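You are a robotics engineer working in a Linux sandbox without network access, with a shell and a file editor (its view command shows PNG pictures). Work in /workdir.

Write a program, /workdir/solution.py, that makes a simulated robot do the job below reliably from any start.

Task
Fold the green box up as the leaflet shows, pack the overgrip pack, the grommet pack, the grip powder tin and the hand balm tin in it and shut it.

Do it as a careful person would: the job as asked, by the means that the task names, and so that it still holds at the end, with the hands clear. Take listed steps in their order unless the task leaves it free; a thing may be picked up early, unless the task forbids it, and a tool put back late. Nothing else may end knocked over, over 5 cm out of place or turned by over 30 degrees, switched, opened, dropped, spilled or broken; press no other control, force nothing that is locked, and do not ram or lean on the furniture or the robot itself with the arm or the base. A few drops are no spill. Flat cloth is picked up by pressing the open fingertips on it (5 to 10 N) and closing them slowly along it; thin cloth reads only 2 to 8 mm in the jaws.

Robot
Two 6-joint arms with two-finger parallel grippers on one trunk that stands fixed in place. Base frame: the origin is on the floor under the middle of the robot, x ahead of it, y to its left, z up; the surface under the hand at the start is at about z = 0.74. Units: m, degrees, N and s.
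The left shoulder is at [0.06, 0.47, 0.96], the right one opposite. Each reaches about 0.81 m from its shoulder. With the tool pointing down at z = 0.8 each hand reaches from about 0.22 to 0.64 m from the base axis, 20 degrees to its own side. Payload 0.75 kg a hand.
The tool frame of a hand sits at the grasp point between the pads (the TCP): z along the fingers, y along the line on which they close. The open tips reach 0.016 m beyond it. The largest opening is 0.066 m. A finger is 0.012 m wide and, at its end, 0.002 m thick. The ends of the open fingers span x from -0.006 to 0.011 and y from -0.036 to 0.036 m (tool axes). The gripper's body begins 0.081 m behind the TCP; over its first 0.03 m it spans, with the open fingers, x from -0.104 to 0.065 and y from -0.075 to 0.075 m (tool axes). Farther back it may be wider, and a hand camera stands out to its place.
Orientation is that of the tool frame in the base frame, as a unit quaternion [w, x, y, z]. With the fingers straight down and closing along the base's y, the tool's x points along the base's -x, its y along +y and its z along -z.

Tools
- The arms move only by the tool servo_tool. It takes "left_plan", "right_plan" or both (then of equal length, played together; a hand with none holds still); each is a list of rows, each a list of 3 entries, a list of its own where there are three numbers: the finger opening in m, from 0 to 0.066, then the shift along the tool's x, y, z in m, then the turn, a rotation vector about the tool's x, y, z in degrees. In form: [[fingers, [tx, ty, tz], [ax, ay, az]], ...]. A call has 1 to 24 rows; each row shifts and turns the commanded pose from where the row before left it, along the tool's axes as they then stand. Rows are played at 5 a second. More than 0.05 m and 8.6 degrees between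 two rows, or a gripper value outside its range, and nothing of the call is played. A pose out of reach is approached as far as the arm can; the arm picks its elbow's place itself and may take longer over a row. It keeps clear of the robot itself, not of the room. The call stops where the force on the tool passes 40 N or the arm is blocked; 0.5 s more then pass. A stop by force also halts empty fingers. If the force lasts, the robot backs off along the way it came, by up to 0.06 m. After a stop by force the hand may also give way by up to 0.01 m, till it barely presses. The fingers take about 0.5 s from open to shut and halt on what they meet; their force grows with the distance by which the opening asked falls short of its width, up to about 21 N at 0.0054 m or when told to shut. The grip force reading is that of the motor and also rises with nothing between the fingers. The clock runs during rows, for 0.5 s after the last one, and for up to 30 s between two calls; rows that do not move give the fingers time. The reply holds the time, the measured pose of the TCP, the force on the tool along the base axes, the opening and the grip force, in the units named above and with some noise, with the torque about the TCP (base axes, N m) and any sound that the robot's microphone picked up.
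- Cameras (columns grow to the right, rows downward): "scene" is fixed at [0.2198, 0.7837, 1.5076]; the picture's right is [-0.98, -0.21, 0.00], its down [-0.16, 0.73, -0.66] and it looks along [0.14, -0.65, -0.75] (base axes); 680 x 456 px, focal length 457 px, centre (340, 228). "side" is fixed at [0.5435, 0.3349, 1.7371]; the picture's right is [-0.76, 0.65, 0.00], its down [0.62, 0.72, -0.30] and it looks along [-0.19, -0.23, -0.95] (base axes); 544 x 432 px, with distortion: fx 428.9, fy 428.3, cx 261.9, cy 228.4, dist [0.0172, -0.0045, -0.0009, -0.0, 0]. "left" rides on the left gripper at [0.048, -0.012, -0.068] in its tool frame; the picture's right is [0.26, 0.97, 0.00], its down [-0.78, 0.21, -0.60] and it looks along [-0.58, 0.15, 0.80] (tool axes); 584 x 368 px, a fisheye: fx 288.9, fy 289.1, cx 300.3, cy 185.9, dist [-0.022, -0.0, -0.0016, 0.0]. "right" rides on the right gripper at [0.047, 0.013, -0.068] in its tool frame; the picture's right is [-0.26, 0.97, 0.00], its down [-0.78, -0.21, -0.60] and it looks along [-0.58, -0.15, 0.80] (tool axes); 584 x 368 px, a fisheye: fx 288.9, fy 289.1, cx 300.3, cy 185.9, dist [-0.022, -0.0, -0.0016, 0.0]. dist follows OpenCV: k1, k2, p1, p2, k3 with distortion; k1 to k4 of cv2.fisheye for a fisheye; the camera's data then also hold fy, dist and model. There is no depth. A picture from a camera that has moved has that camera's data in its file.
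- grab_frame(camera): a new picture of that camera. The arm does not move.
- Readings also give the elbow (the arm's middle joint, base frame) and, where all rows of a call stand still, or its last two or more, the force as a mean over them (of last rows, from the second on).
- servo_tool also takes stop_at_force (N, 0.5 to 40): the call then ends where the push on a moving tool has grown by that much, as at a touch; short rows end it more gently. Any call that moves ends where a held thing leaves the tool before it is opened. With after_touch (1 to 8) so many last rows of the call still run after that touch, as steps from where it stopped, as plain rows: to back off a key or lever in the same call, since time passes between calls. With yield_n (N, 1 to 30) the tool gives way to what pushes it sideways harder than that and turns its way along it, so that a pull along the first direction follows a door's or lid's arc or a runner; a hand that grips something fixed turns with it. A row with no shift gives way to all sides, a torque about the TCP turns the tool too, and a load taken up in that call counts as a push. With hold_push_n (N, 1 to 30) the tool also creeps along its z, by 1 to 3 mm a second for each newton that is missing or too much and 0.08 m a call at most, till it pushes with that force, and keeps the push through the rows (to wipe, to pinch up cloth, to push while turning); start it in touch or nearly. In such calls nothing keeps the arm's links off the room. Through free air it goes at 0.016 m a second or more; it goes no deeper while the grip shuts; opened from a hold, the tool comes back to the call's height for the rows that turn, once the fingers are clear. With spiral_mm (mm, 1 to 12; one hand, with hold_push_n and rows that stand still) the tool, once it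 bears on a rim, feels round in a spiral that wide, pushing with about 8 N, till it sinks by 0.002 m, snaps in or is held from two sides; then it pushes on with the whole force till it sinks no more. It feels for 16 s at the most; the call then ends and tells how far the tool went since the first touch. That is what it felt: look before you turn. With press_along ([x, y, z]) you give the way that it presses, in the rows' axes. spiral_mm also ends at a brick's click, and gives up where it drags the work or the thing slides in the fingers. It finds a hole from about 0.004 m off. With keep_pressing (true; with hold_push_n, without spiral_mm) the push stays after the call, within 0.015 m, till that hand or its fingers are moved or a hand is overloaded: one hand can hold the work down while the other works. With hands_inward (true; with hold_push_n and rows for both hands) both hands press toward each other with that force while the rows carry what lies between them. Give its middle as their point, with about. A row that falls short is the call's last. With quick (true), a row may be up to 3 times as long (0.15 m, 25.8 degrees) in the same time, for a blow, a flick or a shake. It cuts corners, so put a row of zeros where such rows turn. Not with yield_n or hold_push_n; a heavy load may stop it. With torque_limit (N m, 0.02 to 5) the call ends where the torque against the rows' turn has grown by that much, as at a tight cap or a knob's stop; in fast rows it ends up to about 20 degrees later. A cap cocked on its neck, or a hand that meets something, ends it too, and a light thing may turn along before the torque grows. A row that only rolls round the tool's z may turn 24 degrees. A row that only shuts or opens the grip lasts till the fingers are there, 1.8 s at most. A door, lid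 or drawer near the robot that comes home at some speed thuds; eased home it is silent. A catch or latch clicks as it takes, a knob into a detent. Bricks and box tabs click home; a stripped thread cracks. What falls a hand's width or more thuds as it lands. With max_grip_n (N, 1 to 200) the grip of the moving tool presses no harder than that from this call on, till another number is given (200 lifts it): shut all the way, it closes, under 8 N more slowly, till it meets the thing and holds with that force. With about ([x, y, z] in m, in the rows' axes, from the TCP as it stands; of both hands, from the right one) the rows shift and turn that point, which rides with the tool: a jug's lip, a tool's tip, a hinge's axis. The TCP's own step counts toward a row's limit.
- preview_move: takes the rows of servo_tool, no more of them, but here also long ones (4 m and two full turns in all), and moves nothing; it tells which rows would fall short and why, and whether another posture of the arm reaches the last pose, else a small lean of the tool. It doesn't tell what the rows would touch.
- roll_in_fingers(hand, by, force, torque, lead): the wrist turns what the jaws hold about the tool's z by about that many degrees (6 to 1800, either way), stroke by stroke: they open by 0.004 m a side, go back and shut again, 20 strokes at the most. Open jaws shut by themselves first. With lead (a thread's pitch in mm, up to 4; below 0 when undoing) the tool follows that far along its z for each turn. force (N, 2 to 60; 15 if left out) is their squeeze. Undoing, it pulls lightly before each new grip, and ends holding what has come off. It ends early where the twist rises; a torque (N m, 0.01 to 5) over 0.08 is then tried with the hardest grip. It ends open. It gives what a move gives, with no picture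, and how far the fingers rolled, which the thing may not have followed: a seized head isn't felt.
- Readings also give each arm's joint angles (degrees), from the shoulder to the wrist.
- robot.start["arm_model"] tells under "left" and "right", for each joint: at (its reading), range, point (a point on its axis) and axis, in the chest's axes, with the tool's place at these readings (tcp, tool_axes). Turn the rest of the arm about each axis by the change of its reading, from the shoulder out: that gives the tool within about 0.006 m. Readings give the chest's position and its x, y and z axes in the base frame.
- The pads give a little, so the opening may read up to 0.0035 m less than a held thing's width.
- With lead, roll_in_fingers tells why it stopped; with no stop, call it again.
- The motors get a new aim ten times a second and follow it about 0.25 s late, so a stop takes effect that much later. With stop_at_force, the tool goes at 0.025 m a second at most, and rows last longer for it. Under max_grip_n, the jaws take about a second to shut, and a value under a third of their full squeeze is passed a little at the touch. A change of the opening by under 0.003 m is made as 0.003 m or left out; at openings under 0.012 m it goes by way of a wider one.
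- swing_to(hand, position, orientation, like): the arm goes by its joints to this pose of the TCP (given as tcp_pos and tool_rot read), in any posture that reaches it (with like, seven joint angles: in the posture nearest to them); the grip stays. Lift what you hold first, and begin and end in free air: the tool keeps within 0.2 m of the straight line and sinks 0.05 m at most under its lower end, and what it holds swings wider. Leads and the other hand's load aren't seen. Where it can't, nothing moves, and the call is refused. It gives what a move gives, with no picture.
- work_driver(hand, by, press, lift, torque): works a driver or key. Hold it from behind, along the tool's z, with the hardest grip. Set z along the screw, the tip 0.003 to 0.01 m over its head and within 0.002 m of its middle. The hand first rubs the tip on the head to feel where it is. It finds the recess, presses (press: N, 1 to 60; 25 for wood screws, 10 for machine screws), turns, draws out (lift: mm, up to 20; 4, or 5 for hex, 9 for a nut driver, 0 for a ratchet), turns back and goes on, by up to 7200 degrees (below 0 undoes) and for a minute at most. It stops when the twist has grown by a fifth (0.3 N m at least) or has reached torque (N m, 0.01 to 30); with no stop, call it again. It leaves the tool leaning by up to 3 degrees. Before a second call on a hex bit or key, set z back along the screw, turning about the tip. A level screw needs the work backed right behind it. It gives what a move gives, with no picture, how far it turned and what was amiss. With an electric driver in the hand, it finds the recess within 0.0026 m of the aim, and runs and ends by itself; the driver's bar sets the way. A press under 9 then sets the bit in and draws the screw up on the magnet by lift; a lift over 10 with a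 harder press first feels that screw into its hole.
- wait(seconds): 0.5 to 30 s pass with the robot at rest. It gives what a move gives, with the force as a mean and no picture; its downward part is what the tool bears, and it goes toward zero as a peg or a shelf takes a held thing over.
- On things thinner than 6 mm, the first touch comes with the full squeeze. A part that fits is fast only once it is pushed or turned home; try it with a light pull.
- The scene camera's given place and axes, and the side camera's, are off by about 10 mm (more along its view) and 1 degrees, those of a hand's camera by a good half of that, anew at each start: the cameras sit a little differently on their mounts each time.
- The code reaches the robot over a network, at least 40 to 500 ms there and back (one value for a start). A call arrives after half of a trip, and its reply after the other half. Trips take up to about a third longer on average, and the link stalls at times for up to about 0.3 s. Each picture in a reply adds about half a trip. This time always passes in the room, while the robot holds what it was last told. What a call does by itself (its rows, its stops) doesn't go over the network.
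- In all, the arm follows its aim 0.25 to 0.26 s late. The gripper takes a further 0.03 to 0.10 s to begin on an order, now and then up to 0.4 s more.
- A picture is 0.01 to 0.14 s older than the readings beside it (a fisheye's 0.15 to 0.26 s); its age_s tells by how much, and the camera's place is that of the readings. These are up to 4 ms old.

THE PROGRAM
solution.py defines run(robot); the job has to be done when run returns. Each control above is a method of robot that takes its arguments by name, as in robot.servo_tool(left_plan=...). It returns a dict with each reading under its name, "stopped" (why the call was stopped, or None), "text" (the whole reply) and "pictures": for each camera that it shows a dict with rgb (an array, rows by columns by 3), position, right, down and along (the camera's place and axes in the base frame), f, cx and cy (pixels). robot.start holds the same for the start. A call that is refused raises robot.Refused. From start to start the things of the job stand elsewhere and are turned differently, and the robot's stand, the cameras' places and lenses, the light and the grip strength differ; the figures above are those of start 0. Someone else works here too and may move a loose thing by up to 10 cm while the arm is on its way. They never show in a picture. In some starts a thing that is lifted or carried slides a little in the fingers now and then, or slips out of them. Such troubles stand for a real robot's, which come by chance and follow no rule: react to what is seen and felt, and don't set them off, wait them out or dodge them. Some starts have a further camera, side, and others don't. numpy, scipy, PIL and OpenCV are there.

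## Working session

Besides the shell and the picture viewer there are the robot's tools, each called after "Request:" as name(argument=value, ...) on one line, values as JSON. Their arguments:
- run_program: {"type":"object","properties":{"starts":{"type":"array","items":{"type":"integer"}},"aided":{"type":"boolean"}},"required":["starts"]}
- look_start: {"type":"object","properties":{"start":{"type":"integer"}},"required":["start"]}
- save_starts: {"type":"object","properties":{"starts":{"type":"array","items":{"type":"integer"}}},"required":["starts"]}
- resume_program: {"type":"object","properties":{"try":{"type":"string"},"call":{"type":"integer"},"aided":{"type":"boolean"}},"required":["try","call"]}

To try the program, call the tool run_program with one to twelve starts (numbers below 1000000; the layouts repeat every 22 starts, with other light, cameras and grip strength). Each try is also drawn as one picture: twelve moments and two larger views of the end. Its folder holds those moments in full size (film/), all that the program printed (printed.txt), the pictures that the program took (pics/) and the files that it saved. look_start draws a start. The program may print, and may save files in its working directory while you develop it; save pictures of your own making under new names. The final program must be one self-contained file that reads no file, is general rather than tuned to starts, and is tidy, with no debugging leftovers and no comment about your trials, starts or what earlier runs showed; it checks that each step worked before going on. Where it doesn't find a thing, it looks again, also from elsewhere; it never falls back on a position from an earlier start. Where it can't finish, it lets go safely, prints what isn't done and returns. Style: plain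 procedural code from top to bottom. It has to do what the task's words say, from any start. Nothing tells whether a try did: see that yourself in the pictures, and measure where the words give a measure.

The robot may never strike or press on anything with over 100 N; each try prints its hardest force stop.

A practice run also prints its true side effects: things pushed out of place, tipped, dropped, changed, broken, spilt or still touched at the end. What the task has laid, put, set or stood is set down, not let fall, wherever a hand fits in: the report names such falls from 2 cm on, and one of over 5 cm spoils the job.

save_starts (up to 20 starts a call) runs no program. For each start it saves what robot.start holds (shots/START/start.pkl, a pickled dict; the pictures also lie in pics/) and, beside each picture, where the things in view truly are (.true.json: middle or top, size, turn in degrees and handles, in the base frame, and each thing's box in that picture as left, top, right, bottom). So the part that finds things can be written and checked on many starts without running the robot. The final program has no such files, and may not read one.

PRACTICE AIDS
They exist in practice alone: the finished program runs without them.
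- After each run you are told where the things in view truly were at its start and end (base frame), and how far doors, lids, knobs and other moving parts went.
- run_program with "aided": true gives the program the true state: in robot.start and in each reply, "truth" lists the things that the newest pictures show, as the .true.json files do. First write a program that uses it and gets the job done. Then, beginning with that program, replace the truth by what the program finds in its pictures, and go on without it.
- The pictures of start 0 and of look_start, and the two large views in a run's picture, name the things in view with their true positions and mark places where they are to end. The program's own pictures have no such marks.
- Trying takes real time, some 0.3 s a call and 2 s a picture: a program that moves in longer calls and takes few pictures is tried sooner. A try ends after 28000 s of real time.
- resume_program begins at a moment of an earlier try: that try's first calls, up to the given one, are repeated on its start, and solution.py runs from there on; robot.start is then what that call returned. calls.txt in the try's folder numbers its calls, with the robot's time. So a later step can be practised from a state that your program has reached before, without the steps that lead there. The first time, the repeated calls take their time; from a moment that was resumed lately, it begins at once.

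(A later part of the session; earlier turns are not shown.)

```bash
cd /workdir; sed -n '/saved fold_lid_flaps/,$p' runs/064_start134/out.txt | grep -A60 "hand balm" | cut -c1-170 | head -50
```

```text
[751] spot hand balm tin (40, 40, 20) 0.99 in 12,-169,8 err -10,-3,-0 26:   
[754] gripped:  |r miss -1,-1,-3 g39/8 F -0,-1,6  
[763] spot hand balm tin (40, 40, 20) 0.89 in -27,-15,3 err -3,7,-10 7:   
[768] spot hand balm tin (40, 20, 40) 0.75 in -28,-24,3 err -5,-2,-10 -54:   
[772] spot hand balm tin (40, 40, 20) 0.88 in -23,-17,3 err -0,4,-10 7:   
[777] spot hand balm tin (40, 20, 40) 0.73 in -28,-24,3 err -6,-1,-10 -54:   
[781] spot hand balm tin (40, 40, 20) 0.86 in -23,-18,3 err 0,4,-10 7:   
[786] spot hand balm tin (40, 20, 40) 0.78 in -28,-24,3 err -6,-1,-10 -54:   
[790] spot hand balm tin (40, 40, 20) 0.86 in -22,-17,3 err 1,4,-10 7:   
[795] spot hand balm tin (40, 20, 40) 0.75 in -27,-24,3 err -5,-2,-10 -23:   
[799] spot hand balm tin (40, 40, 20) 0.88 in -23,-17,3 err 0,4,-10 7:   
[804] spot hand balm tin (40, 20, 40) 0.76 in -28,-24,3 err -6,-1,-10 -55:   
[809] spot hand balm tin (40, 20, 40) 0.71 in -27,-22,3 err -4,-0,-10 -54:   
REACH right -27,-22,70 q 65,72,-60,-1,91,37
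[809] SETBACK the right hand does not reach:   
[819] look 0.91 364/380 223/237 88/112 err -6,-2,-1 T~79(84) I~100(95):   
[824] spot hand balm tin (40, 20, 40) 0.73 in -28,-11,3 err -5,-0,-10 -54:   
REACH right -28,-11,70 q 65,72,-59,-1,91,37
[824] SETBACK the right hand does not reach:   
[834] look 0.92 367/382 219/235 74/86 err -6,-2,-1 T~79(84) I~100(95):   
[839] spot hand balm tin (40, 20, 40) 0.69 in -27,-11,3 err -4,-0,-10 -51:   
REACH right -27,-11,70 q 65,72,-60,-1,91,34
[839] SETBACK the right hand does not reach:   
[849] look 0.93 364/380 235/251 88/95 err -6,-2,-1 T~79(84) I~100(95):   
[854] spot hand balm tin (40, 20, 40) 0.71 in -28,-11,3 err -5,-1,-10 -45:   
REACH right -28,-11,70 q 65,72,-59,-1,91,28
[854] SETBACK the right hand does not reach:   
[864] look 0.92 365/382 224/244 81/89 err -6,-2,-1 T~79(84) I~100(95):   
[869] spot hand balm tin (40, 20, 40) 0.73 in -27,-12,3 err -5,-1,-10 -21:   
Traceback (most recent call last):
  File "solution.py", line 1646, in g
    try: f(Counting(robot))
         ~^^^^^^^^^^^^^^^^^
  File "solution.py", line 1687, in run
    f(); save(f.__name__)
    ~^^
  File "solution.py", line 1445, in pack
    stow(name)
    ~~~~^^^^^^
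  File "solution.py", line 1438, in stow
    raise RuntimeError(f"the {name} does not go in")
RuntimeError: the hand balm tin does not go in
```

```bash
cd /workdir && sed -n '/saved fold_ears/,$p' runs/064_start139/out.txt | cut -c1-190 | head -50; cat src/g_lock.py
```

```text
saved fold_ears call 302
[306] STOP: I=9 y=228 stopped in row 24 (left hand): the held thing left the tool; the commanded pose is now the measured one 
[307] rocked:  |l miss -3,-2,0 g53/0 F -5,1,24  
[314] look 0.96 195/198 295/298 49/50 err 7,1,0 : x=367  
[319] rocked:  |l miss -3,-1,-0 g53/0 F 2,-5,21  
[326] look 0.96 186/188 296/300 59/59 err 7,1,0 :   
[331] rocked: y=231 |l miss -2,-1,-0 g52/0 F 6,-9,16  
[338] look 0.96 178/181 294/297 59/61 err 6,1,-0 :   
[343] STOP: I=20 y=242 stopped in row 3 (left hand): the held thing left the tool; the commanded pose is now the measured one 
[343] rocked:  |l miss 0,0,0 g54/0 F -3,-1,2 stopped in row 3 (left hand): the held thing left the tool; the commanded pose is now the measured one 
[350] look 0.96 173/176 290/292 48/49 err 7,1,0 : x=369  
[354] rocked: T=15 I=56 |l miss -2,1,0 g51/0 F 2,-5,15  
[361] look 0.96 163/167 292/295 58/59 err 7,1,-0 : T=3 I=28 y=244  
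[364] pinched: LS=89 x=366 |l miss 1,-0,1 g2/29 F -7,4,-2  
[371] look 0.92 289/299 291/320 259/275 err 7,1,0 : LS=86 x=360 y=224  
[376] upright: T=16 I=74 |l miss -2,-1,0 g19/0 F 9,-12,10  
[383] look 0.94 280/298 270/274 143/148 err 7,1,1 T~-0(5): T=5 I=39 x=362 y=230  
[393] look 0.94 345/358 262/270 146/155 err 7,1,0 T~-0(5): RS=85 x=351 y=232  
saved inner call 393
[401] roof: F=91 T=11 I=48 LS=84 RS=83 LFE=102 RFE=99 |r miss 1,-1,-0 g0/23 F 0,-14,8  
[403] roof: T=15 I=71 |r miss 0,-1,-1 g0/22 F -0,-12,11  
[406] both: F=90 I=111 LFE=90 RFE=90 |l miss -3,2,-4 g41/1 F 15,-10,-3  
[408] rolled: T=37 I=118 LS=86 RS=86 x=357 y=225 |l miss 5,-1,12 g21/24 F -12,10,18  
[410] pinched: T=27 I=125 B=-2 RBE=85 x=353 y=222 tilt=2 |l miss -0,-0,-2 g30/28 F -12,9,4  
[411] rolled: T=17 I=131 LS=88 RS=88 tilt=7 |l miss -2,1,-1 g31/26 F -13,9,4  
[413] pinched: T=18 tilt=5 |l miss 0,-1,-0 g30/27 F -13,11,3  
[414] rolled: T=14 I=136 LS=89 RS=89 tilt=7 |l miss -1,0,-2 g30/23 F -14,9,3  
[416] pinched: T=16 I=131 LBE=85 tilt=5 |l miss 0,1,-0 g31/29 F -13,10,4  
[416] SETBACK the inner wall is not down:   
[430] look 0.94 239/248 241/257 167/170 err 8,1,0 T~-0(16) I~94(80): F=52 I=80 B=-0 LS=86 RS=85 LFE=88 RFE=84 x=355 y=238 tilt=0  
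saved inner call 430
[436] roof: F=67 T=20 I=94 RS=86 LFE=91 RFE=99 |r miss 2,-1,-1 g0/22 F 0,-10,8  
[438] roof: F=78 LS=89 RS=91 LFE=104 RFE=113 |r miss 2,-0,3 g0/22 F 0,-3,11  
[441] both: T=16 I=100 LS=86 LFE=88 x=357 y=235 |l miss -2,-10,9 g42/5 F 11,-13,7  
[443] STOP: F=80 x=360 y=230 stopped in row 9 (left hand): the force on the tool passed its limit at 41 N (the readings are from after the stop); the commanded pose is now the measured one 
[443] SETBACK stopped in row 9 (left hand): the force on the tool passed its limit at 41 N (the readings are from after the stop); the commanded pose is now the measured one:  stopped in row
[457] look 0.93 266/275 295/319 148/152 err 8,1,-0 T~-0(17) I~95(80): F=41 I=80 RS=85 RFE=82 x=346 y=221  
[460] pinched: LS=89 x=344 |l miss 1,1,-0 g2/29 F -2,-0,-1  
[467] look 0.90 250/262 313/338 258/296 err 7,1,0 T~-0(17) I~95(80): LS=86 x=361 y=224  
saved inner call 467
[473] roof: F=68 T=20 I=94 RFE=99 |r miss -0,-2,-1 g0/21 F -1,-9,7  
[475] roof: F=76 LS=88 RS=90 LFE=99 RFE=110 |r miss 0,-1,4 g0/21 F 0,-3,8  
[478] both: T=16 I=103 RS=92 LFE=93 RFE=106 x=363 y=221 yaw=-9 |l miss -1,-10,8 g44/8 F 13,-14,6  
[480] STOP: F=80 I=100 LS=86 LFE=88 RFE=108 x=366 y=216 stopped in row 10 (left hand): the force on the tool passed its limit at 40 N (the readings are from after the stop); the commanded po
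[480] SETBACK stopped in row 10 (left hand): the force on the tool passed its limit at 40 N (the readings are from after the stop); the commanded pose is now the measured one:  stopped in ro
[494] look 0.93 265/276 300/325 151/155 err 8,2,0 T~-0(17) I~95(80): F=41 T=17 I=80 RS=85 RFE=83 x=353 y=203  
[497] pinched: LS=89 yaw=-7 |l miss 1,-2,1 g2/29 F -7,5,-1  
[504] look 0.90 247/261 315/341 253/291 err 8,1,-0 T~-0(17) I~95(80): LS=86 x=360 y=223  
saved inner call 504
[510] roof: F=65 T=20 I=96 LS=87 RS=87 LFE=100 RFE=102 |r miss 2,1,-1 g0/23 F -0,-11,7  
# ---------------------------------------------------------------- the front wall

def on_panel(panel, x, reach, *angles, off=3.5):
    """Place, in the box's axes, of a point on a panel's outside when the creases that lead to it stand so."""
    state, name = S["x"].copy(), panel
    for value in angles[::-1]:
        state[INDEX[name]], name = value, PANELS[name][0]
    origin, axes = panel_frames(state)[panel]
    crease = PANELS[panel][1][1]
    return in_box(origin + axes @ [x, crease + reach * np.sign(crease), -off] / 1000)


def prod(point, push=(0, 0, 0), gap=0, aside=-10):
    """The aim of the right hand that reaches in from the front, one finger above the other."""
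    span = np.linalg.norm((at(*point) - SHOULDER["right"])[:2])
    pitch = np.interp(span, (0.5, 0.6, 0.66, 0.74), (27, 36, 44, 57))
    return finger(point, attitude(bearing("right", at(*point)) + aside, pitch, 0, -90), -1, gap, push)


def stand_by():
    """Hold the right hand ready before the box, out of the left one's way."""
    fly("right", (np.array([0.33, -0.17, TABLE + 0.13]), attitude(65, 20), OPEN, 0 * Z), 110)


def raise_front():
    """Pin the floor, and plough the front wall up with the right hand until the inner wall lies level."""
    def plough(wall, inner, reach, force):
        push = force * np.array([0, sin(wall + inner), cos(wall + inner)])
        return prod(on_panel("inner wall", -56, reach, wall, 9, inner), push)

    rest, inner = angle("front wall"), 50
    start = [(0, 5, 36, 0), (0, 50, 8, 2)]
    if rest > 25:
        inner = max(50, slope("inner wall"))
        start = [(rest, inner, 13, 0), (rest, inner, 13, 5)]
    reach, force = start[-1][2:]
    rise = [(wall, inner, reach, force + 1) for wall in np.linspace(rest + 10, 85, 6)] + [(91, inner, reach + 2, 4)]
    over = [(91, inner + 2, 19, 4), (91, inner + 10, 25, 4), (91, max(75, inner + 12), 25, 6)]
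    land("left", finger((0, 25, 3.5), tool(0, -20), 0, 0, -22 * Z))
    fly("right", prod(on_panel("inner wall", -56, 13, rest, 9, inner, off=25) if rest > 25 else (-56, -195, 12)), 70)
    for stages, step, seconds in ((start + rise, 0.006, 6), (over, 0.003, 2)):
        move("right", *[plough(*stage) for stage in stages], step=step, free=False)
        pause(seconds)
        tell('roof', 'right')
    lift_off("left", 95)


def roller(y, z, gap, force=0):
    """The left hand's aim astride the front wall, with its inner fingertip at a place."""
    return finger((52, y, z), tool(-5, 0), 1, gap, -force * Z)


def roll_inner():
    """Roll the inner wall down with the left hand and pinch it to the front wall, at its foot if need be."""
    def rolling(dip):
        return roller(40 * cos(dip) - 70, 57 - 40 * sin(dip), 40 * cos(dip) + 9, 4 * cos(dip))

    move("left", roller(-45, 98, 66))
    move("left", roller(-45, 62, 66), roller(-45, 49, 62, 5), roller(-42, 43, 41, 5), step=0.004, free=False)
    tell('both', 'left'); shot('both', (180, 10, .3))
    lift_off("right", 35)
    for gap in (35, 30, 35):
        if S["left"]["opening"] > 0.014:
            arc = [rolling(dip) for dip in range(36, 83, 9)]
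            move("left", *arc, roller(-71, 17, 0), roller(-73, 17, 0), step=0.003, free=False)
            tell('rolled', 'left'); shot('both', (180, 10, .3))
        if S["left"]["opening"] > 0.014:
            move("left", roller(gap - 79, 17, gap), roller(gap - 79, 7, gap), step=0.004, free=False)
            move("left", roller(-52, 7, 27), roller(-71, 7, 0), roller(-73, 7, 0), step=0.003, free=False)
            tell('pinched', 'left')
    if not 0.0065 < S["left"]["opening"] < 0.014:
        raise Setback("the inner wall is not down")
    S["x"][:2] = at(0, in_box(tip_pose("left")[0])[1] + 73, 0)[:2]
    move("left", roller(-73, in_box(S["left"]["aim"][0])[2], 0), free=False)


def grip(hand, gap):
    move(hand, *[(None, None, gap / 1000)] * 3, free=False)


def tow_front(least):
    """Draw the box by its front wall towards the right hand."""
    grip("left", 0)
    stand_by()
    drag("left", clear_of_board(0.37, least, 92))


def press_tabs():
    """Press on the wall's fold while the left hand draws the tabs over their slots and lets them sink."""
    fly("right", prod((-50, -61, 80)), 100)
    move("right", prod((-50, -61, 64)), step=0.008)
    grip("left", 9.5)
    for force, gap in ((19, 0), (25, 0), (30, 9.5), (33, 11), (36, 9.5), (38, 12)):
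        move("right", *[prod((-50, -61, 56), (0, force / 5, -force))] * 4, step=0.002, free=False)
        if gap and S["clicks"] < 2:
            grip("left", 0)
            grip("left", gap)
        tell(f'press {force}', 'right', 'left')
        if S["clicks"] >= 2:
            break
    move("right", raised(S["right"]["aim"], 6), raised(S["right"]["aim"], 24), step=0.004, free=False)
    move("right", prod((-56, -110, 105)))


def lock_front():
    S["clicks"] = 0
    for _ in range(5):
        if angle("front wall") < 20:
            fold("inner wall", 39, home=FOR_FRONT)
        for sx in FLANK:
            square_side(sx, 82)
        tow(*FOR_FRONT)
        save('inner')
        with attempt("left", "right", wider=0.05):
            if angle("front wall") < 80:
                raise_front()
            roll_inner()
            for _ in range(3):
                if S["clicks"] < 2:
                    tow_front(0.2)
                    with attempt("right"):
                        press_tabs()
            tow_front(0.11)
            move("left", roller(-45, 14, 56), roller(-45, 14, 56), roller(-45, 75, 56), step=0.015)
        stand_by()
        if S["clicks"] >= 2:
            for crease, value in LOCKED.items():
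                forget(INDEX[crease], 0.3, value)
            look(over=(0, 0))
            return
        look("front wall", "inner wall", "left side", "right side", over=(0, -60))
    raise RuntimeError("the front wall does not lock")
```

```bash
cd /workdir && ls runs/064_start139 runs/064_start139/film | head -40; ls runs/064_start139/pics | sort -n | tr '\n' ' ' | cut -c1-3000 | tail -c 1200; for s in 131 132 133 134 135 136 137 138 140 141 142; do echo == $s; sed -n '/saved fold_ears/,$p' runs/064_start$s/out.txt | grep -E "upright|roof|both|rolled|inner" | head -6 | cut -c1-110; done
```

```text
runs/064_start139:
calls.txt
film
film.png
fold_ears.pkl
fold_sides.pkl
inner.pkl
log.pkl
out.txt
pics
printed.txt
solution.py
survey.pkl

runs/064_start139/film:
00_0s.png
01_49s.png
02_135s.png
03_249s.png
04_389s.png
05_484s.png
06_625s.png
07_739s.png
08_871s.png
09_973s.png
10_1072s.png
11_1164s.png
json 228_side.png 230_left.json 230_left.png 241_scene.json 241_scene.png 242_side.json 242_side.png 244_left.json 244_left.png 255_scene.json 255_scene.png 256_side.json 256_side.png 258_left.json 258_left.png 269_scene.json 269_scene.png 270_side.json 270_side.png 272_left.json 272_left.png 283_scene.json 283_scene.png 284_side.json 284_side.png 286_left.json 286_left.png 293_scene.json 293_scene.png 294_side.json 294_side.png 296_left.json 296_left.png 307_scene.json 307_scene.png 308_side.json 308_side.png 310_left.json 310_left.png 317_scene.json 317_scene.png 318_side.json 318_side.png 320_left.json 320_left.png 331_scene.json 331_scene.png 332_side.json 332_side.png 334_left.json 334_left.png 343_scene.json 343_scene.png 344_side.json 344_side.png 346_left.json 346_left.png 355_scene.json 355_scene.png 356_side.json 356_side.png 358_left.json 358_left.png 367_scene.json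 367_scene.png 368_side.json 368_side.png 370_left.json 370_left.png 379_scene.json 379_scene.png 380_side.json 380_side.png 382_left.json 382_left.png 390_scene.json 390_scene.png 391_side.json 391_side.png 393_left.json 393_left.png 400_scene.json 400_scene.png 401_side.json 401_side.png 403_left.json 403_l
== 131
[366] upright: T=17 I=66 y=214 |l miss -2,-4,0 g19/0 F 10,-13,12  
saved inner call 393
[401] roof: F=92 T=15 I=47 LS=85 RS=84 LFE=108 RFE=104 |r miss 2,-0,-1 g0/22 F -2,-15,8  
[403] roof: T=19 I=68 RFE=103 |r miss 2,-2,-2 g0/21 F -1,-10,10  
[406] both: I=107 LFE=91 RFE=91 y=204 |l miss -0,0,-1 g41/0 F 15,-11,-2  
[408] rolled: T=44 I=124 LS=87 RS=87 x=373 y=197 |l miss 5,-3,11 g13/24 F -9,8,12  
== 132
saved inner call 335
[343] roof: F=93 T=14 I=44 LS=82 RS=82 LFE=116 RFE=120 |r miss -0,-1,-2 g0/16 F -1,-13,8  
[345] roof: T=18 I=68 LFE=105 RFE=107 |r miss -0,0,-1 g0/16 F -1,-12,10  
[348] both: F=92 T=16 I=88 LFE=98 RFE=99 x=358 y=204 |l miss 1,-8,14 g40/0 F 8,-11,12  
[350] rolled: F=90 T=37 I=118 LS=86 RS=86 LFE=90 RFE=90 x=361 y=200 |l miss 6,-2,11 g22/18 F 1,2,15  
[413] upright: RW=112 |l miss -2,1,0 g12/2 F 6,-2,11  
== 133
[351] upright: T=12 I=79 |l miss 0,0,1 g19/0 F 11,-10,12  
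saved inner call 368
[376] roof: F=92 T=9 I=56 RS=84 LFE=107 RFE=105 |r miss -0,-1,-1 g0/16 F -0,-14,8  
[378] roof: T=11 I=79 LFE=99 RFE=98 |r miss -1,-1,-3 g0/16 F 0,-13,10  
[381] both: F=90 I=114 LFE=90 RFE=90 |l miss -1,0,-2 g41/0 F 15,-11,-2  
[383] rolled: T=35 I=123 RS=86 x=361 y=207 |l miss 4,-1,8 g20/18 F -13,11,10  
== 134
[410] upright: T=68 I=17 RBE=85 |l miss -0,-2,-0 g19/0 F 10,-10,10  
saved inner call 427
[435] roof: F=86 T=52 I=9 LS=85 LFE=89 RFE=89 |r miss 2,-0,0 g0/26 F 2,-12,8  
[437] roof: F=91 T=65 I=13 LFE=99 RFE=99 |r miss 1,-0,-2 g0/25 F 2,-18,10  
[440] both: T=92 I=17 LS=90 RS=90 LFE=94 RFE=94 y=294 |l miss -0,-1,3 g40/0 F 11,-7,1  
[442] rolled: F=89 T=97 I=63 LFE=90 RFE=90 x=366 y=297 |l miss 3,4,8 g19/30 F -15,11,17  
== 135
[330] upright: T=74 I=11 |l miss -2,-0,0 g19/0 F 8,-10,13  
saved inner call 357
[365] roof: F=84 T=57 I=4 RS=84 LFE=89 RFE=89 |r miss 0,0,0 g0/18 F 1,-7,6  
[367] roof: F=91 T=70 I=9 RS=86 LFE=96 RFE=98 |r miss -0,-2,-4 g0/18 F -1,-15,9  
[370] both: T=98 I=13 LS=90 RS=90 LFE=93 RFE=93 y=202 |l miss -1,-1,1 g41/0 F 12,-11,1  
[372] rolled: F=89 I=62 LFE=90 RFE=90 x=361 |l miss 4,1,9 g20/20 F -15,13,13  
== 136
[343] upright: T=34 I=55 |l miss -0,-1,-0 g19/0 F 8,-8,11  
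saved inner call 370
[378] roof: F=90 T=26 I=35 LS=86 RS=85 LFE=91 RFE=91 |r miss -0,2,-0 g0/26 F 0,-15,7  
[380] roof: T=33 I=50 |r miss -1,0,-1 g0/25 F 0,-12,10  
[383] both: T=55 I=63 LFE=93 RFE=94 y=266 |l miss 0,0,1 g41/0 F 14,-8,-0  
[385] rolled: T=65 I=115 LS=88 RS=88 LFE=90 RFE=90 y=269 |l miss 2,0,6 g8/32 F -16,11,10  
== 137
saved inner call 359
[367] roof: F=91 T=45 I=12 LS=85 LFE=98 RFE=97 |r miss 1,-0,-3 g0/26 F -0,-16,8  
[369] roof: T=62 I=22 RFE=98 |r miss 1,-1,-3 g0/26 F 1,-12,11  
[372] both: T=85 I=28 LS=89 RS=89 LFE=94 RFE=94 y=227 |l miss -2,-1,0 g41/0 F 14,-9,1  
[374] rolled: F=89 T=96 I=64 LS=90 RS=90 LFE=90 RFE=90 x=370 |l miss 4,1,7 g20/29 F -14,12,12  
[439] upright: RW=115 |l miss 1,2,0 g12/1 F 14,-3,10  
== 138
[397] upright: T=73 I=10 |l miss -1,-1,1 g19/0 F 9,-12,12  
saved inner call 414
[422] roof: F=89 T=53 I=4 LS=84 RS=84 LFE=92 RFE=92 |r miss 1,0,-2 g0/24 F 0,-10,6  
[424] roof: F=91 T=68 I=11 LFE=99 RFE=99 |r miss 1,-0,-3 g0/25 F 1,-13,8  
[427] both: T=98 I=13 LS=90 RS=90 LFE=93 RFE=93 y=199 |l miss -1,0,1 g41/0 F 13,-10,2  
[429] rolled: F=89 I=62 LFE=90 RFE=90 x=360 |l miss 5,2,8 g20/30 F -14,13,11  
== 140
[390] upright: T=71 I=10 |l miss -1,-3,0 g19/0 F 11,-13,10  
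saved inner call 417
[425] roof: F=89 T=55 I=4 LS=85 RS=84 LFE=91 RFE=92 |r miss 1,1,-2 g0/26 F 0,-11,7  
[427] roof: F=91 T=69 I=13 LFE=99 RFE=99 |r miss 1,-0,-4 g0/26 F -0,-14,11  
[430] both: T=98 LS=90 RS=90 LFE=92 RFE=92 |l miss -1,-3,3 g40/0 F 15,-11,2  
[432] rolled: F=89 T=96 I=64 LFE=90 RFE=90 y=215 |l miss 3,1,8 g19/30 F -15,14,12  
== 141
[367] upright: T=17 I=74 y=211 |l miss -1,-1,1 g19/1 F 9,-12,12  
saved inner call 394
[402] roof: F=91 T=12 I=50 LS=84 RS=83 LFE=95 RFE=94 |r miss 1,-0,-0 g0/24 F -0,-12,6  
[404] roof: T=16 I=71 |r miss -0,0,-2 g0/24 F -1,-7,7  
[407] both: F=89 I=109 LFE=90 RFE=90 y=211 |l miss -2,1,-4 g41/0 F 15,-9,-3  
[409] rolled: T=40 I=120 LS=86 RS=86 x=364 y=206 |l miss 5,-2,13 g18/27 F -13,12,17  
== 142
[344] upright: T=18 I=73 |l miss 0,-0,1 g19/0 F 10,-10,12  
saved inner call 371
[379] roof: F=91 T=14 I=50 LS=84 RS=84 LFE=98 RFE=98 |r miss 2,0,-1 g0/19 F 1,-13,9  
[381] roof: T=17 I=70 LFE=93 RFE=93 |r miss 1,-0,-2 g0/19 F -0,-13,8  
[384] both: F=89 I=109 LFE=90 RFE=90 |l miss 0,0,-2 g41/0 F 15,-10,-1  
[386] rolled: F=90 T=40 I=124 LS=87 RS=87 x=356 y=208 yaw=-9 |l miss 4,-1,8 g17/21 F -12,11,10  
```

```bash
cd /workdir && cat src/f_fold.py; sed -n 1,60p src/c_box.py
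```

```text
# ---------------------------------------------------------------- folding

SET = 0.63       # the share of a fold, beyond 12 degrees, that a crease keeps
HEADING = -8     # the box's heading that suits both arms

# Where the box is towed for each stage: the side to take, x, the least y, and the mm to keep free before it.
FOR_SIDES = ("right side", 0.39, 0.2, 215)
FOR_FRONT = ("left side", 0.37, 0.2, 215)
FOR_LID = ("left side", 0.368, 0.11, 92)

# Where the fingers straddle each small panel: a point on its crease, its way out and its length.
STRADDLE = {"lid flap": ((0, 272.5), Y, 45.1), "inner wall": ((0, -136.3), -Y, 52.0)}
for sx, flank in FLANK.items():
    STRADDLE[flank + " side"] = ((86.5 * sx, 0), sx * X, 53.2)
    STRADDLE[flank + " lid wing"] = ((82.5 * sx, 217), sx * X, 44.7)


def straddle(root, out, back, tilt, gap, force=0):
    """The aim with one fingertip on the card behind a crease and the other out beyond the panel."""
    def aim_at(lean, back, tilt, gap, force):
        axes = tool(0, 0, -90 * abs(out[0])) @ turn(Y * lean)
        side = np.sign(axes[:, 1] @ box_axes() @ out)
        point = np.r_[root, 3 + 2.4 * sin(max(tilt, 0)) + 4.8 * abs(sin(lean))] - back * out
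        return finger(point, turn(box_axes() @ np.cross(out, Z) * tilt) @ axes, -side, min(66, gap), -force * Z)

    lean = easiest("left", lambda lean: [aim_at(lean, 5, a, 60, 20) for a in (0, 45)], (0, -8, 8, -16, 16))
    return aim_at(lean, back, tilt, gap, force)


def land(hand, aim):
    """Come down onto the card and build up the aim's push."""
    fly(hand, raised(aim, 8), 75)
    move(hand, raised(aim, 0), between(raised(aim, 0), aim, 0.5), aim, step=0.003, free=False)


def pry(crease, tries):
    """Pin the card with one finger, press the other on a panel's edge and rock the hand to raise it."""
    (root, out, length), rest = STRADDLE[crease], max(0, slope(crease))
    reach = length * (cos(rest) - 0.1 * sin(rest))
    back, force, low = min(12, 62.5 - reach), (22, 22, 22, 25, 20, 27)[tries % 6], -2 - (tries % 3) * (rest < 5)
    land("left", straddle(root, out, back, low, back + reach + 6, force))
    steps = [(low, 0), (low, 4.5), (low, 4.5), (0, 4.5), (2, 4.5), (4, 7.5)] + [(tilt, 7.5) for tilt in range(6, 45, 4)]
    aims = [straddle(root, out, back, tilt, back + reach - squeeze, force) for tilt, squeeze in steps]
    move("left", *[aim for aim in aims if room("left", aim) > -1], step=0.002, free=False)
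    tell('rocked', 'left')
    pause(2)
    tip, axes, opening, push = S["left"]["aim"]
    tip = tip + axes[:, 1] * np.sign(axes[2, 1]) * (OPEN - opening) / 2
    move("left", (tip, axes, OPEN, push / 2), step=0.004, free=False)
    lift_off("left", 25)


def upright(crease):
    """Pin the card with one finger and draw a half-raised panel upright with the other."""
    root, out, _ = STRADDLE[crease]
    back, steps = (16, [(0, 34), (8, 19)]) if crease == "inner wall" else (11, [(0, 32), (10, 14), (26, 12)])
    land("left", straddle(root, out, back, 0, 66, 18))
    move("left", *[straddle(root, out, back, tilt, gap, 18) for tilt, gap in steps], step=0.002, free=False)
    pause(2)
    tell('upright', 'left')
    move("left", straddle(root, out, back, 0, 55 if crease == "inner wall" else 36, 10), step=0.004, free=False)
    lift_off("left", 60)
    S["x"][INDEX[crease]] = 47 if crease == "inner wall" else max(61, angle(crease))


def pinching(crease, slant, force=0, tilt=48):
    """The shut hand's aim on a panel that stands at a slant."""
    root, out, length = STRADDLE[crease]
    point = np.r_[root, 1.5] + (length - 15) * (cos(slant) * out + sin(slant) * Z)
    return finger(point, straddle(root, out, 0, min(tilt, slant - 84), 0)[1], 0, 0, -force * Z)


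def pinch(crease):
    """Take a raised panel by its faces."""
    root, out, length = STRADDLE[crease]
    around = raised(straddle(root, out, 15, 0, 48), length - 20)
    if np.linalg.norm(S["left"]["aim"][0] - around[0]) > 0.03:
        fly("left", around, 75)
    move("left", around, *[pinching(crease, 84)] * 3, free=False)
    tell('pinched', 'left')


def release(crease):
    root, out, length = STRADDLE[crease]
    around = raised(straddle(root, out, 15, 0, 30), length - 16)
    move("left", around, around, raised(around, 35), step=0.015)


def bend(crease, most):
    """Pinch an upright panel and bend it over so far that it stays up."""
    tilt = easiest("left", lambda tilt: [pinching(crease, most, 15, tilt)], (48, 43, 38, 33, 28))
    pinch(crease)
    move("left", *[pinching(crease, a, 4, tilt) for a in np.linspace(90, 86 + tilt, 6)], step=0.005, free=False)
    move("left", *[pinching(crease, a, 11, tilt) for a in np.linspace(90 + tilt, most, 6)],
         step=0.004, free=False, max_grip_n=8)
    pause(5)
    tell('bent', 'left')
    move("left", *[pinching(crease, a, 0, tilt) for a in np.linspace(most, 90, 7)],
         step=0.006, free=False, max_grip_n=200)
    release(crease)
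    S["x"][INDEX[crease]] = SET * (most - 12)


def slope(crease):
    return angle(crease) + angle("wall top") * (crease == "inner wall")


def measure(crease):
    """Find a panel's angle: from where the hand is while it lies low, else from above."""
    (root, out, _), expected = STRADDLE[crease], angle(crease)
    if expected > 45 or not glance("left", [crease], 0.72) or angle(crease) > 50:
        S["x"][INDEX[crease]] = expected
        look(crease, over=(root[0] - 20 * abs(out[0]), root[1] - 20 * out[1]))


def fold(crease, least, most=None, home=None):
    """Work a panel's crease until it stands by itself at the least angle or more."""
    for tries in range(24):
        if slope(crease) >= least:
            return
        if home and tries % 6 == 5:
            tow(*home)
        with attempt("left"):
            if slope(crease) < 29:
                pry(crease, tries)
            elif slope(crease) < 52 or not most:
                upright(crease)
            else:
                bend(crease, most)
        measure(crease)
    raise RuntimeError(f"the {crease} does not come up")


def drag(hand, pose):
    """Slide the box, held by one hand, to another place on the table."""
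    tip, axes, opening, push = S[hand]["aim"]
    grip, own, start, aims = in_box(tip), box_axes().T @ axes, S["x"][:3].copy(), []
    for t in np.linspace(0.2, 1, 5):
        S["x"][:3] = start + t * (pose - start)
        aims.append((at(*grip), box_axes() @ own, opening, push))
    move(hand, *aims, step=0.008, free=False)


def clear_of_board(x, least, front):
    """The box's pose, no farther left than needed, that leaves so many mm free before the floor's middle."""
    place, heading, size = S["board"]
    grid = np.array([(a, b, 0) for a in np.linspace(-0.5, 0.5, 9) for b in np.linspace(-0.5, 0.5, 13)])
    corners = place + grid * size @ turn(Z * heading).T / 1000
    for y in np.arange(least, 0.36, 0.005):
        near = (corners - [x, y, 0]) @ turn(Z * HEADING) * 1000
        if not ((abs(near[:, 0]) < 100) & (near[:, 1] > -front)).any():
            break
    return np.array([x, y, HEADING])


def tow(crease, x, least, front):
    """Draw the box by a raised side to where both hands work well on it."""
    pose = clear_of_board(x, least, front)
    for _ in range(3):
        if (abs(S["x"][:3] - pose) < (0.014, 0.016, 6)).all():
            return
        with attempt("left"):
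            pinch(crease)
            drag("left", pose)
            release(crease)
        look(crease, over=(STRADDLE[crease][0][0] * 0.7, 0))


# A finger's sweeps round an ear: the ear's angle, and the hand's twist, opening, lean and tilt.
FIRST_SWEEP = np.array([(-15, 90, 66, 18, 2), (33, 90, 25, 18, 2), (50, 65, 16, 18, 2), (62, 45, 20, 14, 2),
                        (95, 30, 28, 5, 2), (108, 20, 33, 0, 2), (132, 10, 46, 0, 2)]).T
SECOND_SWEEP = np.array([(42, 146, 65, 14, 3), (70, 136, 46, 14, 3), (100, 112, 31, 14, 6), (125, 78, 37, 14, 12),
                         (145, 63, 58, 14, 18), (156, 56, 66, 14, 20)]).T


def turn_ear(sx, sy):
    """Pin the card beside an ear with one finger, and sweep the ear in with the other like a pair of compasses."""
    rest = angle(ear_name(sx, sy))
    second = rest > 48
    sweep, pin, most = (SECOND_SWEEP, (11, 60), 156) if second else (FIRST_SWEEP, (39, 119), 112)
    flip = -1 if second and sx * sy > 0 else 1

    def aim_at(a):
        twist, gap, lean, tilt = (np.interp(a, sweep[0], row) for row in sweep[1:])
        axes = tool(0, 0, twist * sx * sy) @ turn(X * tilt * sy) @ turn(Y * (lean * sx - 4 * flip)) * [flip, flip, 1]
        return finger((pin[0] * sx, pin[1] * sy, 4), axes, sy * flip, gap, -17 * Z)

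    land("left", aim_at(rest - 22))
    move("left", *[aim_at(a) for a in np.linspace(rest - 10, most, 20)], step=0.006, free=False)
    pause(4)
    tell('swept', 'left')
    S["x"][INDEX[ear_name(sx, sy)]] = SET * (most - 20)
    move("left", *[aim_at(a) for a in np.linspace(most, SET * (most - 20), 10)], step=0.006, free=False)
    lift_off("left", 70)


def square_side(sx, least):
    """Draw a side back upright if the ears have pushed it out."""
    side = FLANK[sx] + " side"
    root, out, _ = STRADDLE[side]
    for _ in range(2):
        if angle(side) >= least:
            return
        with attempt("left"):
            land("left", straddle(root, out, 25, 0, 62, 14))
            move("left", *[straddle(root, out, 25, 0, gap, 14) for gap in (17, 17, 17, 36)], step=0.003, free=False)
            lift_off("left", 70)
        look(side, ear_name(sx, -1), ear_name(sx, 1), over=(56 * sx, 0))


def ear_name(sx, sy):
    return FLANK[sx] + (" back ear" if sy > 0 else " front ear")


def fold_ear(sx, sy, least):
    """Sweep an ear until it stays turned in by the least angle or more."""
    side, ear = FLANK[sx] + " side", ear_name(sx, sy)
    for _ in range(4):
        if angle(ear) >= least:
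            return
        if not locked(side):
            square_side(sx, 74)
            tow(*FOR_FRONT)
        with attempt("left"):
            turn_ear(sx, sy)
        look(*[side] * (not locked(side)), ear, over=(56 * sx, 40 * sy))
    if angle(ear) < least - 8:
        raise RuntimeError(f"the {ear} does not turn in")


def fold_sides():
    fold("right side", 76, 150)
    tow(*FOR_SIDES)
    fold("left side", 76, 150, FOR_SIDES)


def fold_ears():
    for least in (49, 78):
        for sx, sy in ((-1, 1), (1, -1), (-1, -1), (1, 1)):
            fold_ear(sx, sy, least)


def fold_lid_flaps():
    for sx in (1, -1):
        fold(FLANK[sx] + " lid wing", 86, 164, FOR_LID)
    fold("lid flap", 50, home=FOR_LID)
    for sx in (-1, 1):
        wing = FLANK[sx] + " lid wing"
        look(ear_name(sx, 1), over=(56 * sx, 60))
        fold_ear(sx, 1, 82)
        measure(wing)
        if angle(wing) < 89:
            with attempt("left"):
                upright(wing)
            measure(wing)
            fold(wing, 82, 164)
    tow(*FOR_LID)


# ---------------------------------------------------------------- the box

# The flat blank in mm: x across it, y from the front wall to the lid, the floor's middle at 0.
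# A panel: its parent, a point on its crease, the crease's axis, and its outline (anticlockwise).
def both_sides(half):
    return half + [(-x, y) for x, y in half[::-1]]


def mirrored(outline, sx, sy):
    return [(sx * x, sy * y) for x, y in outline[::sx * sy]]


SIDE = [(86.5, -73.3), (139.7, -73.3), (139.7, 73.3), (86.5, 73.3)]
EAR = [(137.8, 73.3), (137.8, 113), (128.3, 133.2), (89.5, 133.2), (89.5, 73.3)]
WING = [(82.5, 135.7), (94, 139.6), (104.4, 148.6), (112.9, 159.4), (120.3, 171.8), (127.2, 186),
        (127.2, 249), (82.5, 266.2)]
PANELS = {
    "floor": (None, (0, 0), Z, both_sides([(86.5, -76.5), (86.5, 76.5)])),
    "front wall": ("floor", (0, -76.5), -X, both_sides([(86, -129.5), (86, -76.5)])),
    "wall top": ("front wall", (0, -129.5), -X, both_sides([(83.7, -136.3), (83.7, -129.5)])),
    "inner wall": ("wall top", (0, -136.3), -X, both_sides([(81, -188.3), (83.7, -136.3)])),
    "back wall": ("floor", (0, 76.5), X, both_sides([(86, 76.5), (86, 129.4)])),
    "lid": ("back wall", (0, 129.4), X, both_sides([(82.5, 129.4), (82.5, 272.5)])),
    "lid flap": ("lid", (0, 272.5), X, both_sides([(77.4, 272.5), (65.7, 317.6)])),
}
for flank, sx in (("left", -1), ("right", 1)):
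    PANELS[flank + " side"] = ("floor", (86.5 * sx, 0), -sx * Y, mirrored(SIDE, sx, 1))
    PANELS[flank + " front ear"] = (flank + " side", (0, -73.3), -X, mirrored(EAR, sx, -1))
    PANELS[flank + " back ear"] = (flank + " side", (0, 73.3), X, mirrored(EAR, sx, 1))
    PANELS[flank + " lid wing"] = ("lid", (82.5 * sx, 0), -sx * Y, mirrored(WING, sx, 1))
CREASES = list(PANELS)[1:]
CARD = 0.003
FLANK = {-1: "left", 1: "right"}
LOCKED = {"front wall": 90, "wall top": 79, "inner wall": 100, "left side": 89, "right side": 89,
          "left front ear": 90, "right front ear": 90}
SHUT = {"back wall": 88, "lid": 94, "lid flap": 85, "left lid wing": 92, "right lid wing": 92,
        "left back ear": 90, "right back ear": 90}

# The loose things' sizes and the goods' places in the box, in mm; the hue, its spread and the least saturation.
SIZE = {"overgrip pack": (56, 40, 21), "grommet pack": (47, 35, 20), "grip powder tin": (44, 44, 20),
        "hand balm tin": (40, 40, 20), "board": (150, 240, 8)}
SLOT = {"overgrip pack": (-30, 31), "grommet pack": (30, 29), "grip powder tin": (30, -26), "hand balm tin": (-30, -26)}
TINT = {"overgrip pack": (262, 36, 0.3), "grommet pack": (208, 17, 0.4), "grip powder tin": (54, 13, 0.75)}

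# The estimate S["x"], with covariance S["P"]: the box's x, y and heading, its creases' angles, for
# each arm its joints' offsets and give, its stand and its camera's mount, and the fixed cameras.
PART = {"box": slice(0, 3), "creases": slice(3, 17), "left": slice(17, 41), "right": slice(41, 65),
        "scene": slice(65, 71), "side": slice(71, 77), "jitter": slice(77, 83)}
INDEX = {name: 3 + i for i, name in enumerate(CREASES)}
ARM_DOUBT = ([1.5] * 6 + [1e-4, 0.04, 0.08, 0.3, 0.3, 1e-4] + [0.004] * 3 + [0.4] * 3
             + [0.005] * 3 + [0.4] * 3)
CAMERA_DOUBT = [0.012] * 3 + [1.0] * 3
JITTER = [0.0005] * 3 + [0.1] * 3


def box_axes():
    return turn(Z * S["x"][2])


def at(x, y, z):
```

```bash
cd /workdir; sed -n 60,102p src/c_box.py; d=runs/064_start139/pics; ls $d | sort -n | grep png | awk -F_ '$1>405 && $1<480' | tr '\n' ' '; cat mkstate; ls st | head
```

```text
def at(x, y, z):
    """Base-frame place of a point given in mm in the box's axes, z from the table."""
    return np.r_[S["x"][:2], TABLE] + box_axes() @ [x, y, z] / 1000


def in_box(point):
    return (np.asarray(point) - at(0, 0, 0)) @ box_axes() * 1000


def angle(crease):
    return S["x"][INDEX[crease]]


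def locked(crease):
    return crease in LOCKED and angle("wall top") > 60


def panel_frames(x):
    """For each panel the (origin, axes) that take points of the flat blank to the base frame."""
    frames = {"floor": (np.array([x[0], x[1], TABLE + CARD / 2]), turn(Z * x[2]))}
    for name in CREASES:
        parent, point, axis, _ = PANELS[name]
        origin, R = frames[parent]
        pivot = np.r_[point, 0] / 1000
        folded = R @ turn(axis * x[INDEX[name]])
        frames[name] = (origin + R @ pivot - folded @ pivot, folded)
    return frames


def loosen(index, doubt):
    """Admit that parts of the estimate may have changed a little."""
    index = np.arange(len(S["x"]))[index]
    S["P"][index, index] += np.square(doubt)


def forget(index, doubt, value=None):
    """Begin anew with parts of the estimate."""
    S["P"][index], S["P"][:, index] = 0, 0
    loosen(index, doubt)
    if value is not None:
        S["x"][index] = value


412_scene.png 413_side.png 415_left.png 422_scene.png 423_side.png 425_left.png 461_scene.png 462_side.png 464_left.png #!/usr/bin/env python
# mkstate run basestate call -> runs/run/c<call>.pkl
exec(open('/workdir/off.py').read())
run,st,c=sys.argv[1],sys.argv[2],int(sys.argv[3])
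S.update(pickle.load(open(f'runs/{run}/{st}.pkl','rb'))); T=S['truth']
for r in pickle.load(open(f'runs/{run}/log.pkl','rb')):
    if r['call']>c: break
    T.update(truth_of(r)); last=r
    if r['tool']!='grab_frame': take_readings(r)
S['x']=r['x']; S['calls']=c
for h in HANDS:
    a=last['aim'][h]; S[h].update(command=last['cmd'][h],aim=a,lead=last['lead'][h],aim_q=joints_for(h,a[0]-a[1]@TIP,a[1]))
pickle.dump(dict(S),open(f'runs/{run}/c{c}.pkl','wb')); print(vs(S['x'][:17]*([1e3,1e3]+[1]*15)))
A_0.pkl
A_1.pkl
back_0.pkl
ears2_0.pkl
ears2_1.pkl
ears_0.pkl
ears_1.pkl
fold_lid_flaps_1.pkl
fold_lid_flaps_2.pkl
fric.pkl
```

```bash
cd /workdir && cat > t43.py <<'E'
import glob,re,sys
for d in sorted(glob.glob('runs/06[0134]_*')+glob.glob('runs/05[789]_*')):
    try: L=open(d+'/out.txt').read().split('\n')
    except: continue
    st={}; out=[]; on=False
    for l in L:
        for k,v in re.findall(r' (\w+)=(-?\d+)',l): st[k]=int(v)
        m=re.match(r'\[(\d+)\] (\w+)',l)
        if not m: continue
        if m[2]=='both': on=True
        if on and m[2] in('rolled','pinched'):
            g=re.search(r'miss (\S+) g(\d+)/(\d+)',l); out.append(f"{m[2][0]}{m[1]} T{st.get('T')} I{st.get('I')} t{st.get('tilt',0)} m{g[1]} g{g[2]}/{g[3]}")
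        if m[2] in('press','SETBACK','look') and on: on=False; out.append(m[2][0])
    if out and int(re.search(r'T(\d+)',out[0])[1] if 'T' in out[0] else 0)<80: print(d[5:].replace('_start',':'),' | '.join(out[:7]))
E
python t43.py | cut -c1-250
```

```text
057:21 r386 T51 I124 t0 m5,-4,9 g10/30 | p
057:22 S | r441 T0 I37 t0 m-0,1,1 g2/31 | S | r469 T25 I154 t0 m2,-8,19 g6/23 | S | S | S
057:35 r387 T33 I121 t0 m5,0,10 g23/16 | p389 T48 I125 t2 m-0,-1,0 g13/19 | p
057:41 r385 T47 I124 t0 m3,1,7 g12/22 | p
059:22 r396 T57 I122 t0 m7,-5,11 g8/26 | p
060:102 r398 T36 I122 t0 m5,-3,14 g18/24 | p400 T55 I124 t0 m1,-2,-0 g8/30 | p
060:103 r391 T50 I115 t0 m6,-2,9 g16/20 | p393 T58 I121 t0 m1,-2,-2 g8/24 | p
060:105 r415 T66 I114 t0 m1,-1,4 g8/32 | p
060:107 r352 T37 I119 t0 m5,-1,11 g21/22 | p354 T53 I124 t0 m0,-1,-0 g10/18 | p
060:108 r440 T30 I118 t0 m4,-0,17 g22/26 | p442 T50 I125 t2 m-1,-0,-0 g12/25 | p
060:109 r371 T41 I124 t0 m4,-1,7 g16/15 | p373 T22 I127 t4 m1,-0,-1 g31/25 | p375 T22 I127 t4 m-1,-1,0 g31/24 | p377 T16 I127 t4 m0,0,-0 g34/24 | S | r409 T49 I125 t0 m2,-1,3 g11/16 | p
061:108 r416 T42 I124 t0 m7,-3,14 g13/27 | p
061:112 r421 T51 I124 t0 m4,-3,7 g10/27 | p
061:113 r396 T52 I115 t0 m3,-2,11 g15/18 | p398 T27 I124 t0 m-1,-1,-1 g30/31 | r399 T18 I129 t7 m-1,-1,0 g32/31 | p401 T18 I129 t5 m-1,-1,-0 g31/31 | r402 T14 I131 t7 m-3,-2,-0 g33/31 | p404 T16 I128 t5 m-2,-1,-0 g33/31 | S
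061:114 r407 T29 I115 t0 m7,3,11 g30/19 | p409 T51 I124 t0 m1,-1,0 g12/17 | p
061:117 r498 T42 I123 t0 m6,-1,10 g16/24 | p500 T57 I123 t0 m1,-0,0 g8/27 | p
061:118 r440 T37 I121 t0 m6,-2,14 g18/25 | p442 T56 I123 t0 m1,-0,-0 g8/31 | p
063:122 r416 T38 I119 t0 m7,-2,14 g18/29 | p418 T56 I123 t0 m1,-2,1 g8/30 | p
063:124 r408 T26 I118 t0 m8,-3,20 g24/25 | p410 T55 I124 t0 m-0,-2,0 g9/29 | p
063:126 r395 T34 I118 t0 m6,-0,14 g22/23 | p397 T56 I124 t0 m-1,-0,-0 g8/28 | p
063:130 r408 T36 I123 t0 m4,0,9 g19/21 | p410 T22 I127 t3 m-1,1,-0 g31/24 | r411 T18 I133 t7 m-1,1,-2 g30/21 | p413 T18 I134 t7 m-1,1,-0 g29/24 | r414 T11 I134 t7 m-2,-0,-1 g32/24 | p416 T11 I131 t5 m-1,2,-1 g34/24 | S
064:131 r408 T44 I124 t0 m5,-3,11 g13/24 | p
064:132 r350 T37 I118 t0 m6,-2,11 g22/18 | p352 T54 I124 t0 m1,7,0 g10/17 | p
064:133 r383 T35 I123 t0 m4,-1,8 g20/18 | p385 T56 I123 t0 m0,-2,-0 g9/20 | p
064:136 r385 T65 I115 t0 m2,0,6 g8/32 | p
064:139 r408 T37 I118 t0 m5,-1,12 g21/24 | p410 T27 I125 t2 m-0,-0,-2 g30/28 | r411 T17 I131 t7 m-2,1,-1 g31/26 | p413 T18 I131 t5 m0,-1,-0 g30/27 | r414 T14 I136 t7 m-1,0,-2 g30/23 | p416 T16 I131 t5 m0,1,-0 g31/29 | S
064:141 r409 T40 I120 t0 m5,-2,13 g18/27 | p411 T56 I123 t0 m-1,-2,0 g8/33 | p
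064:142 r386 T40 I124 t0 m4,-1,8 g17/21 | p388 T56 I124 t0 m-0,-2,-1 g9/22 | p
```

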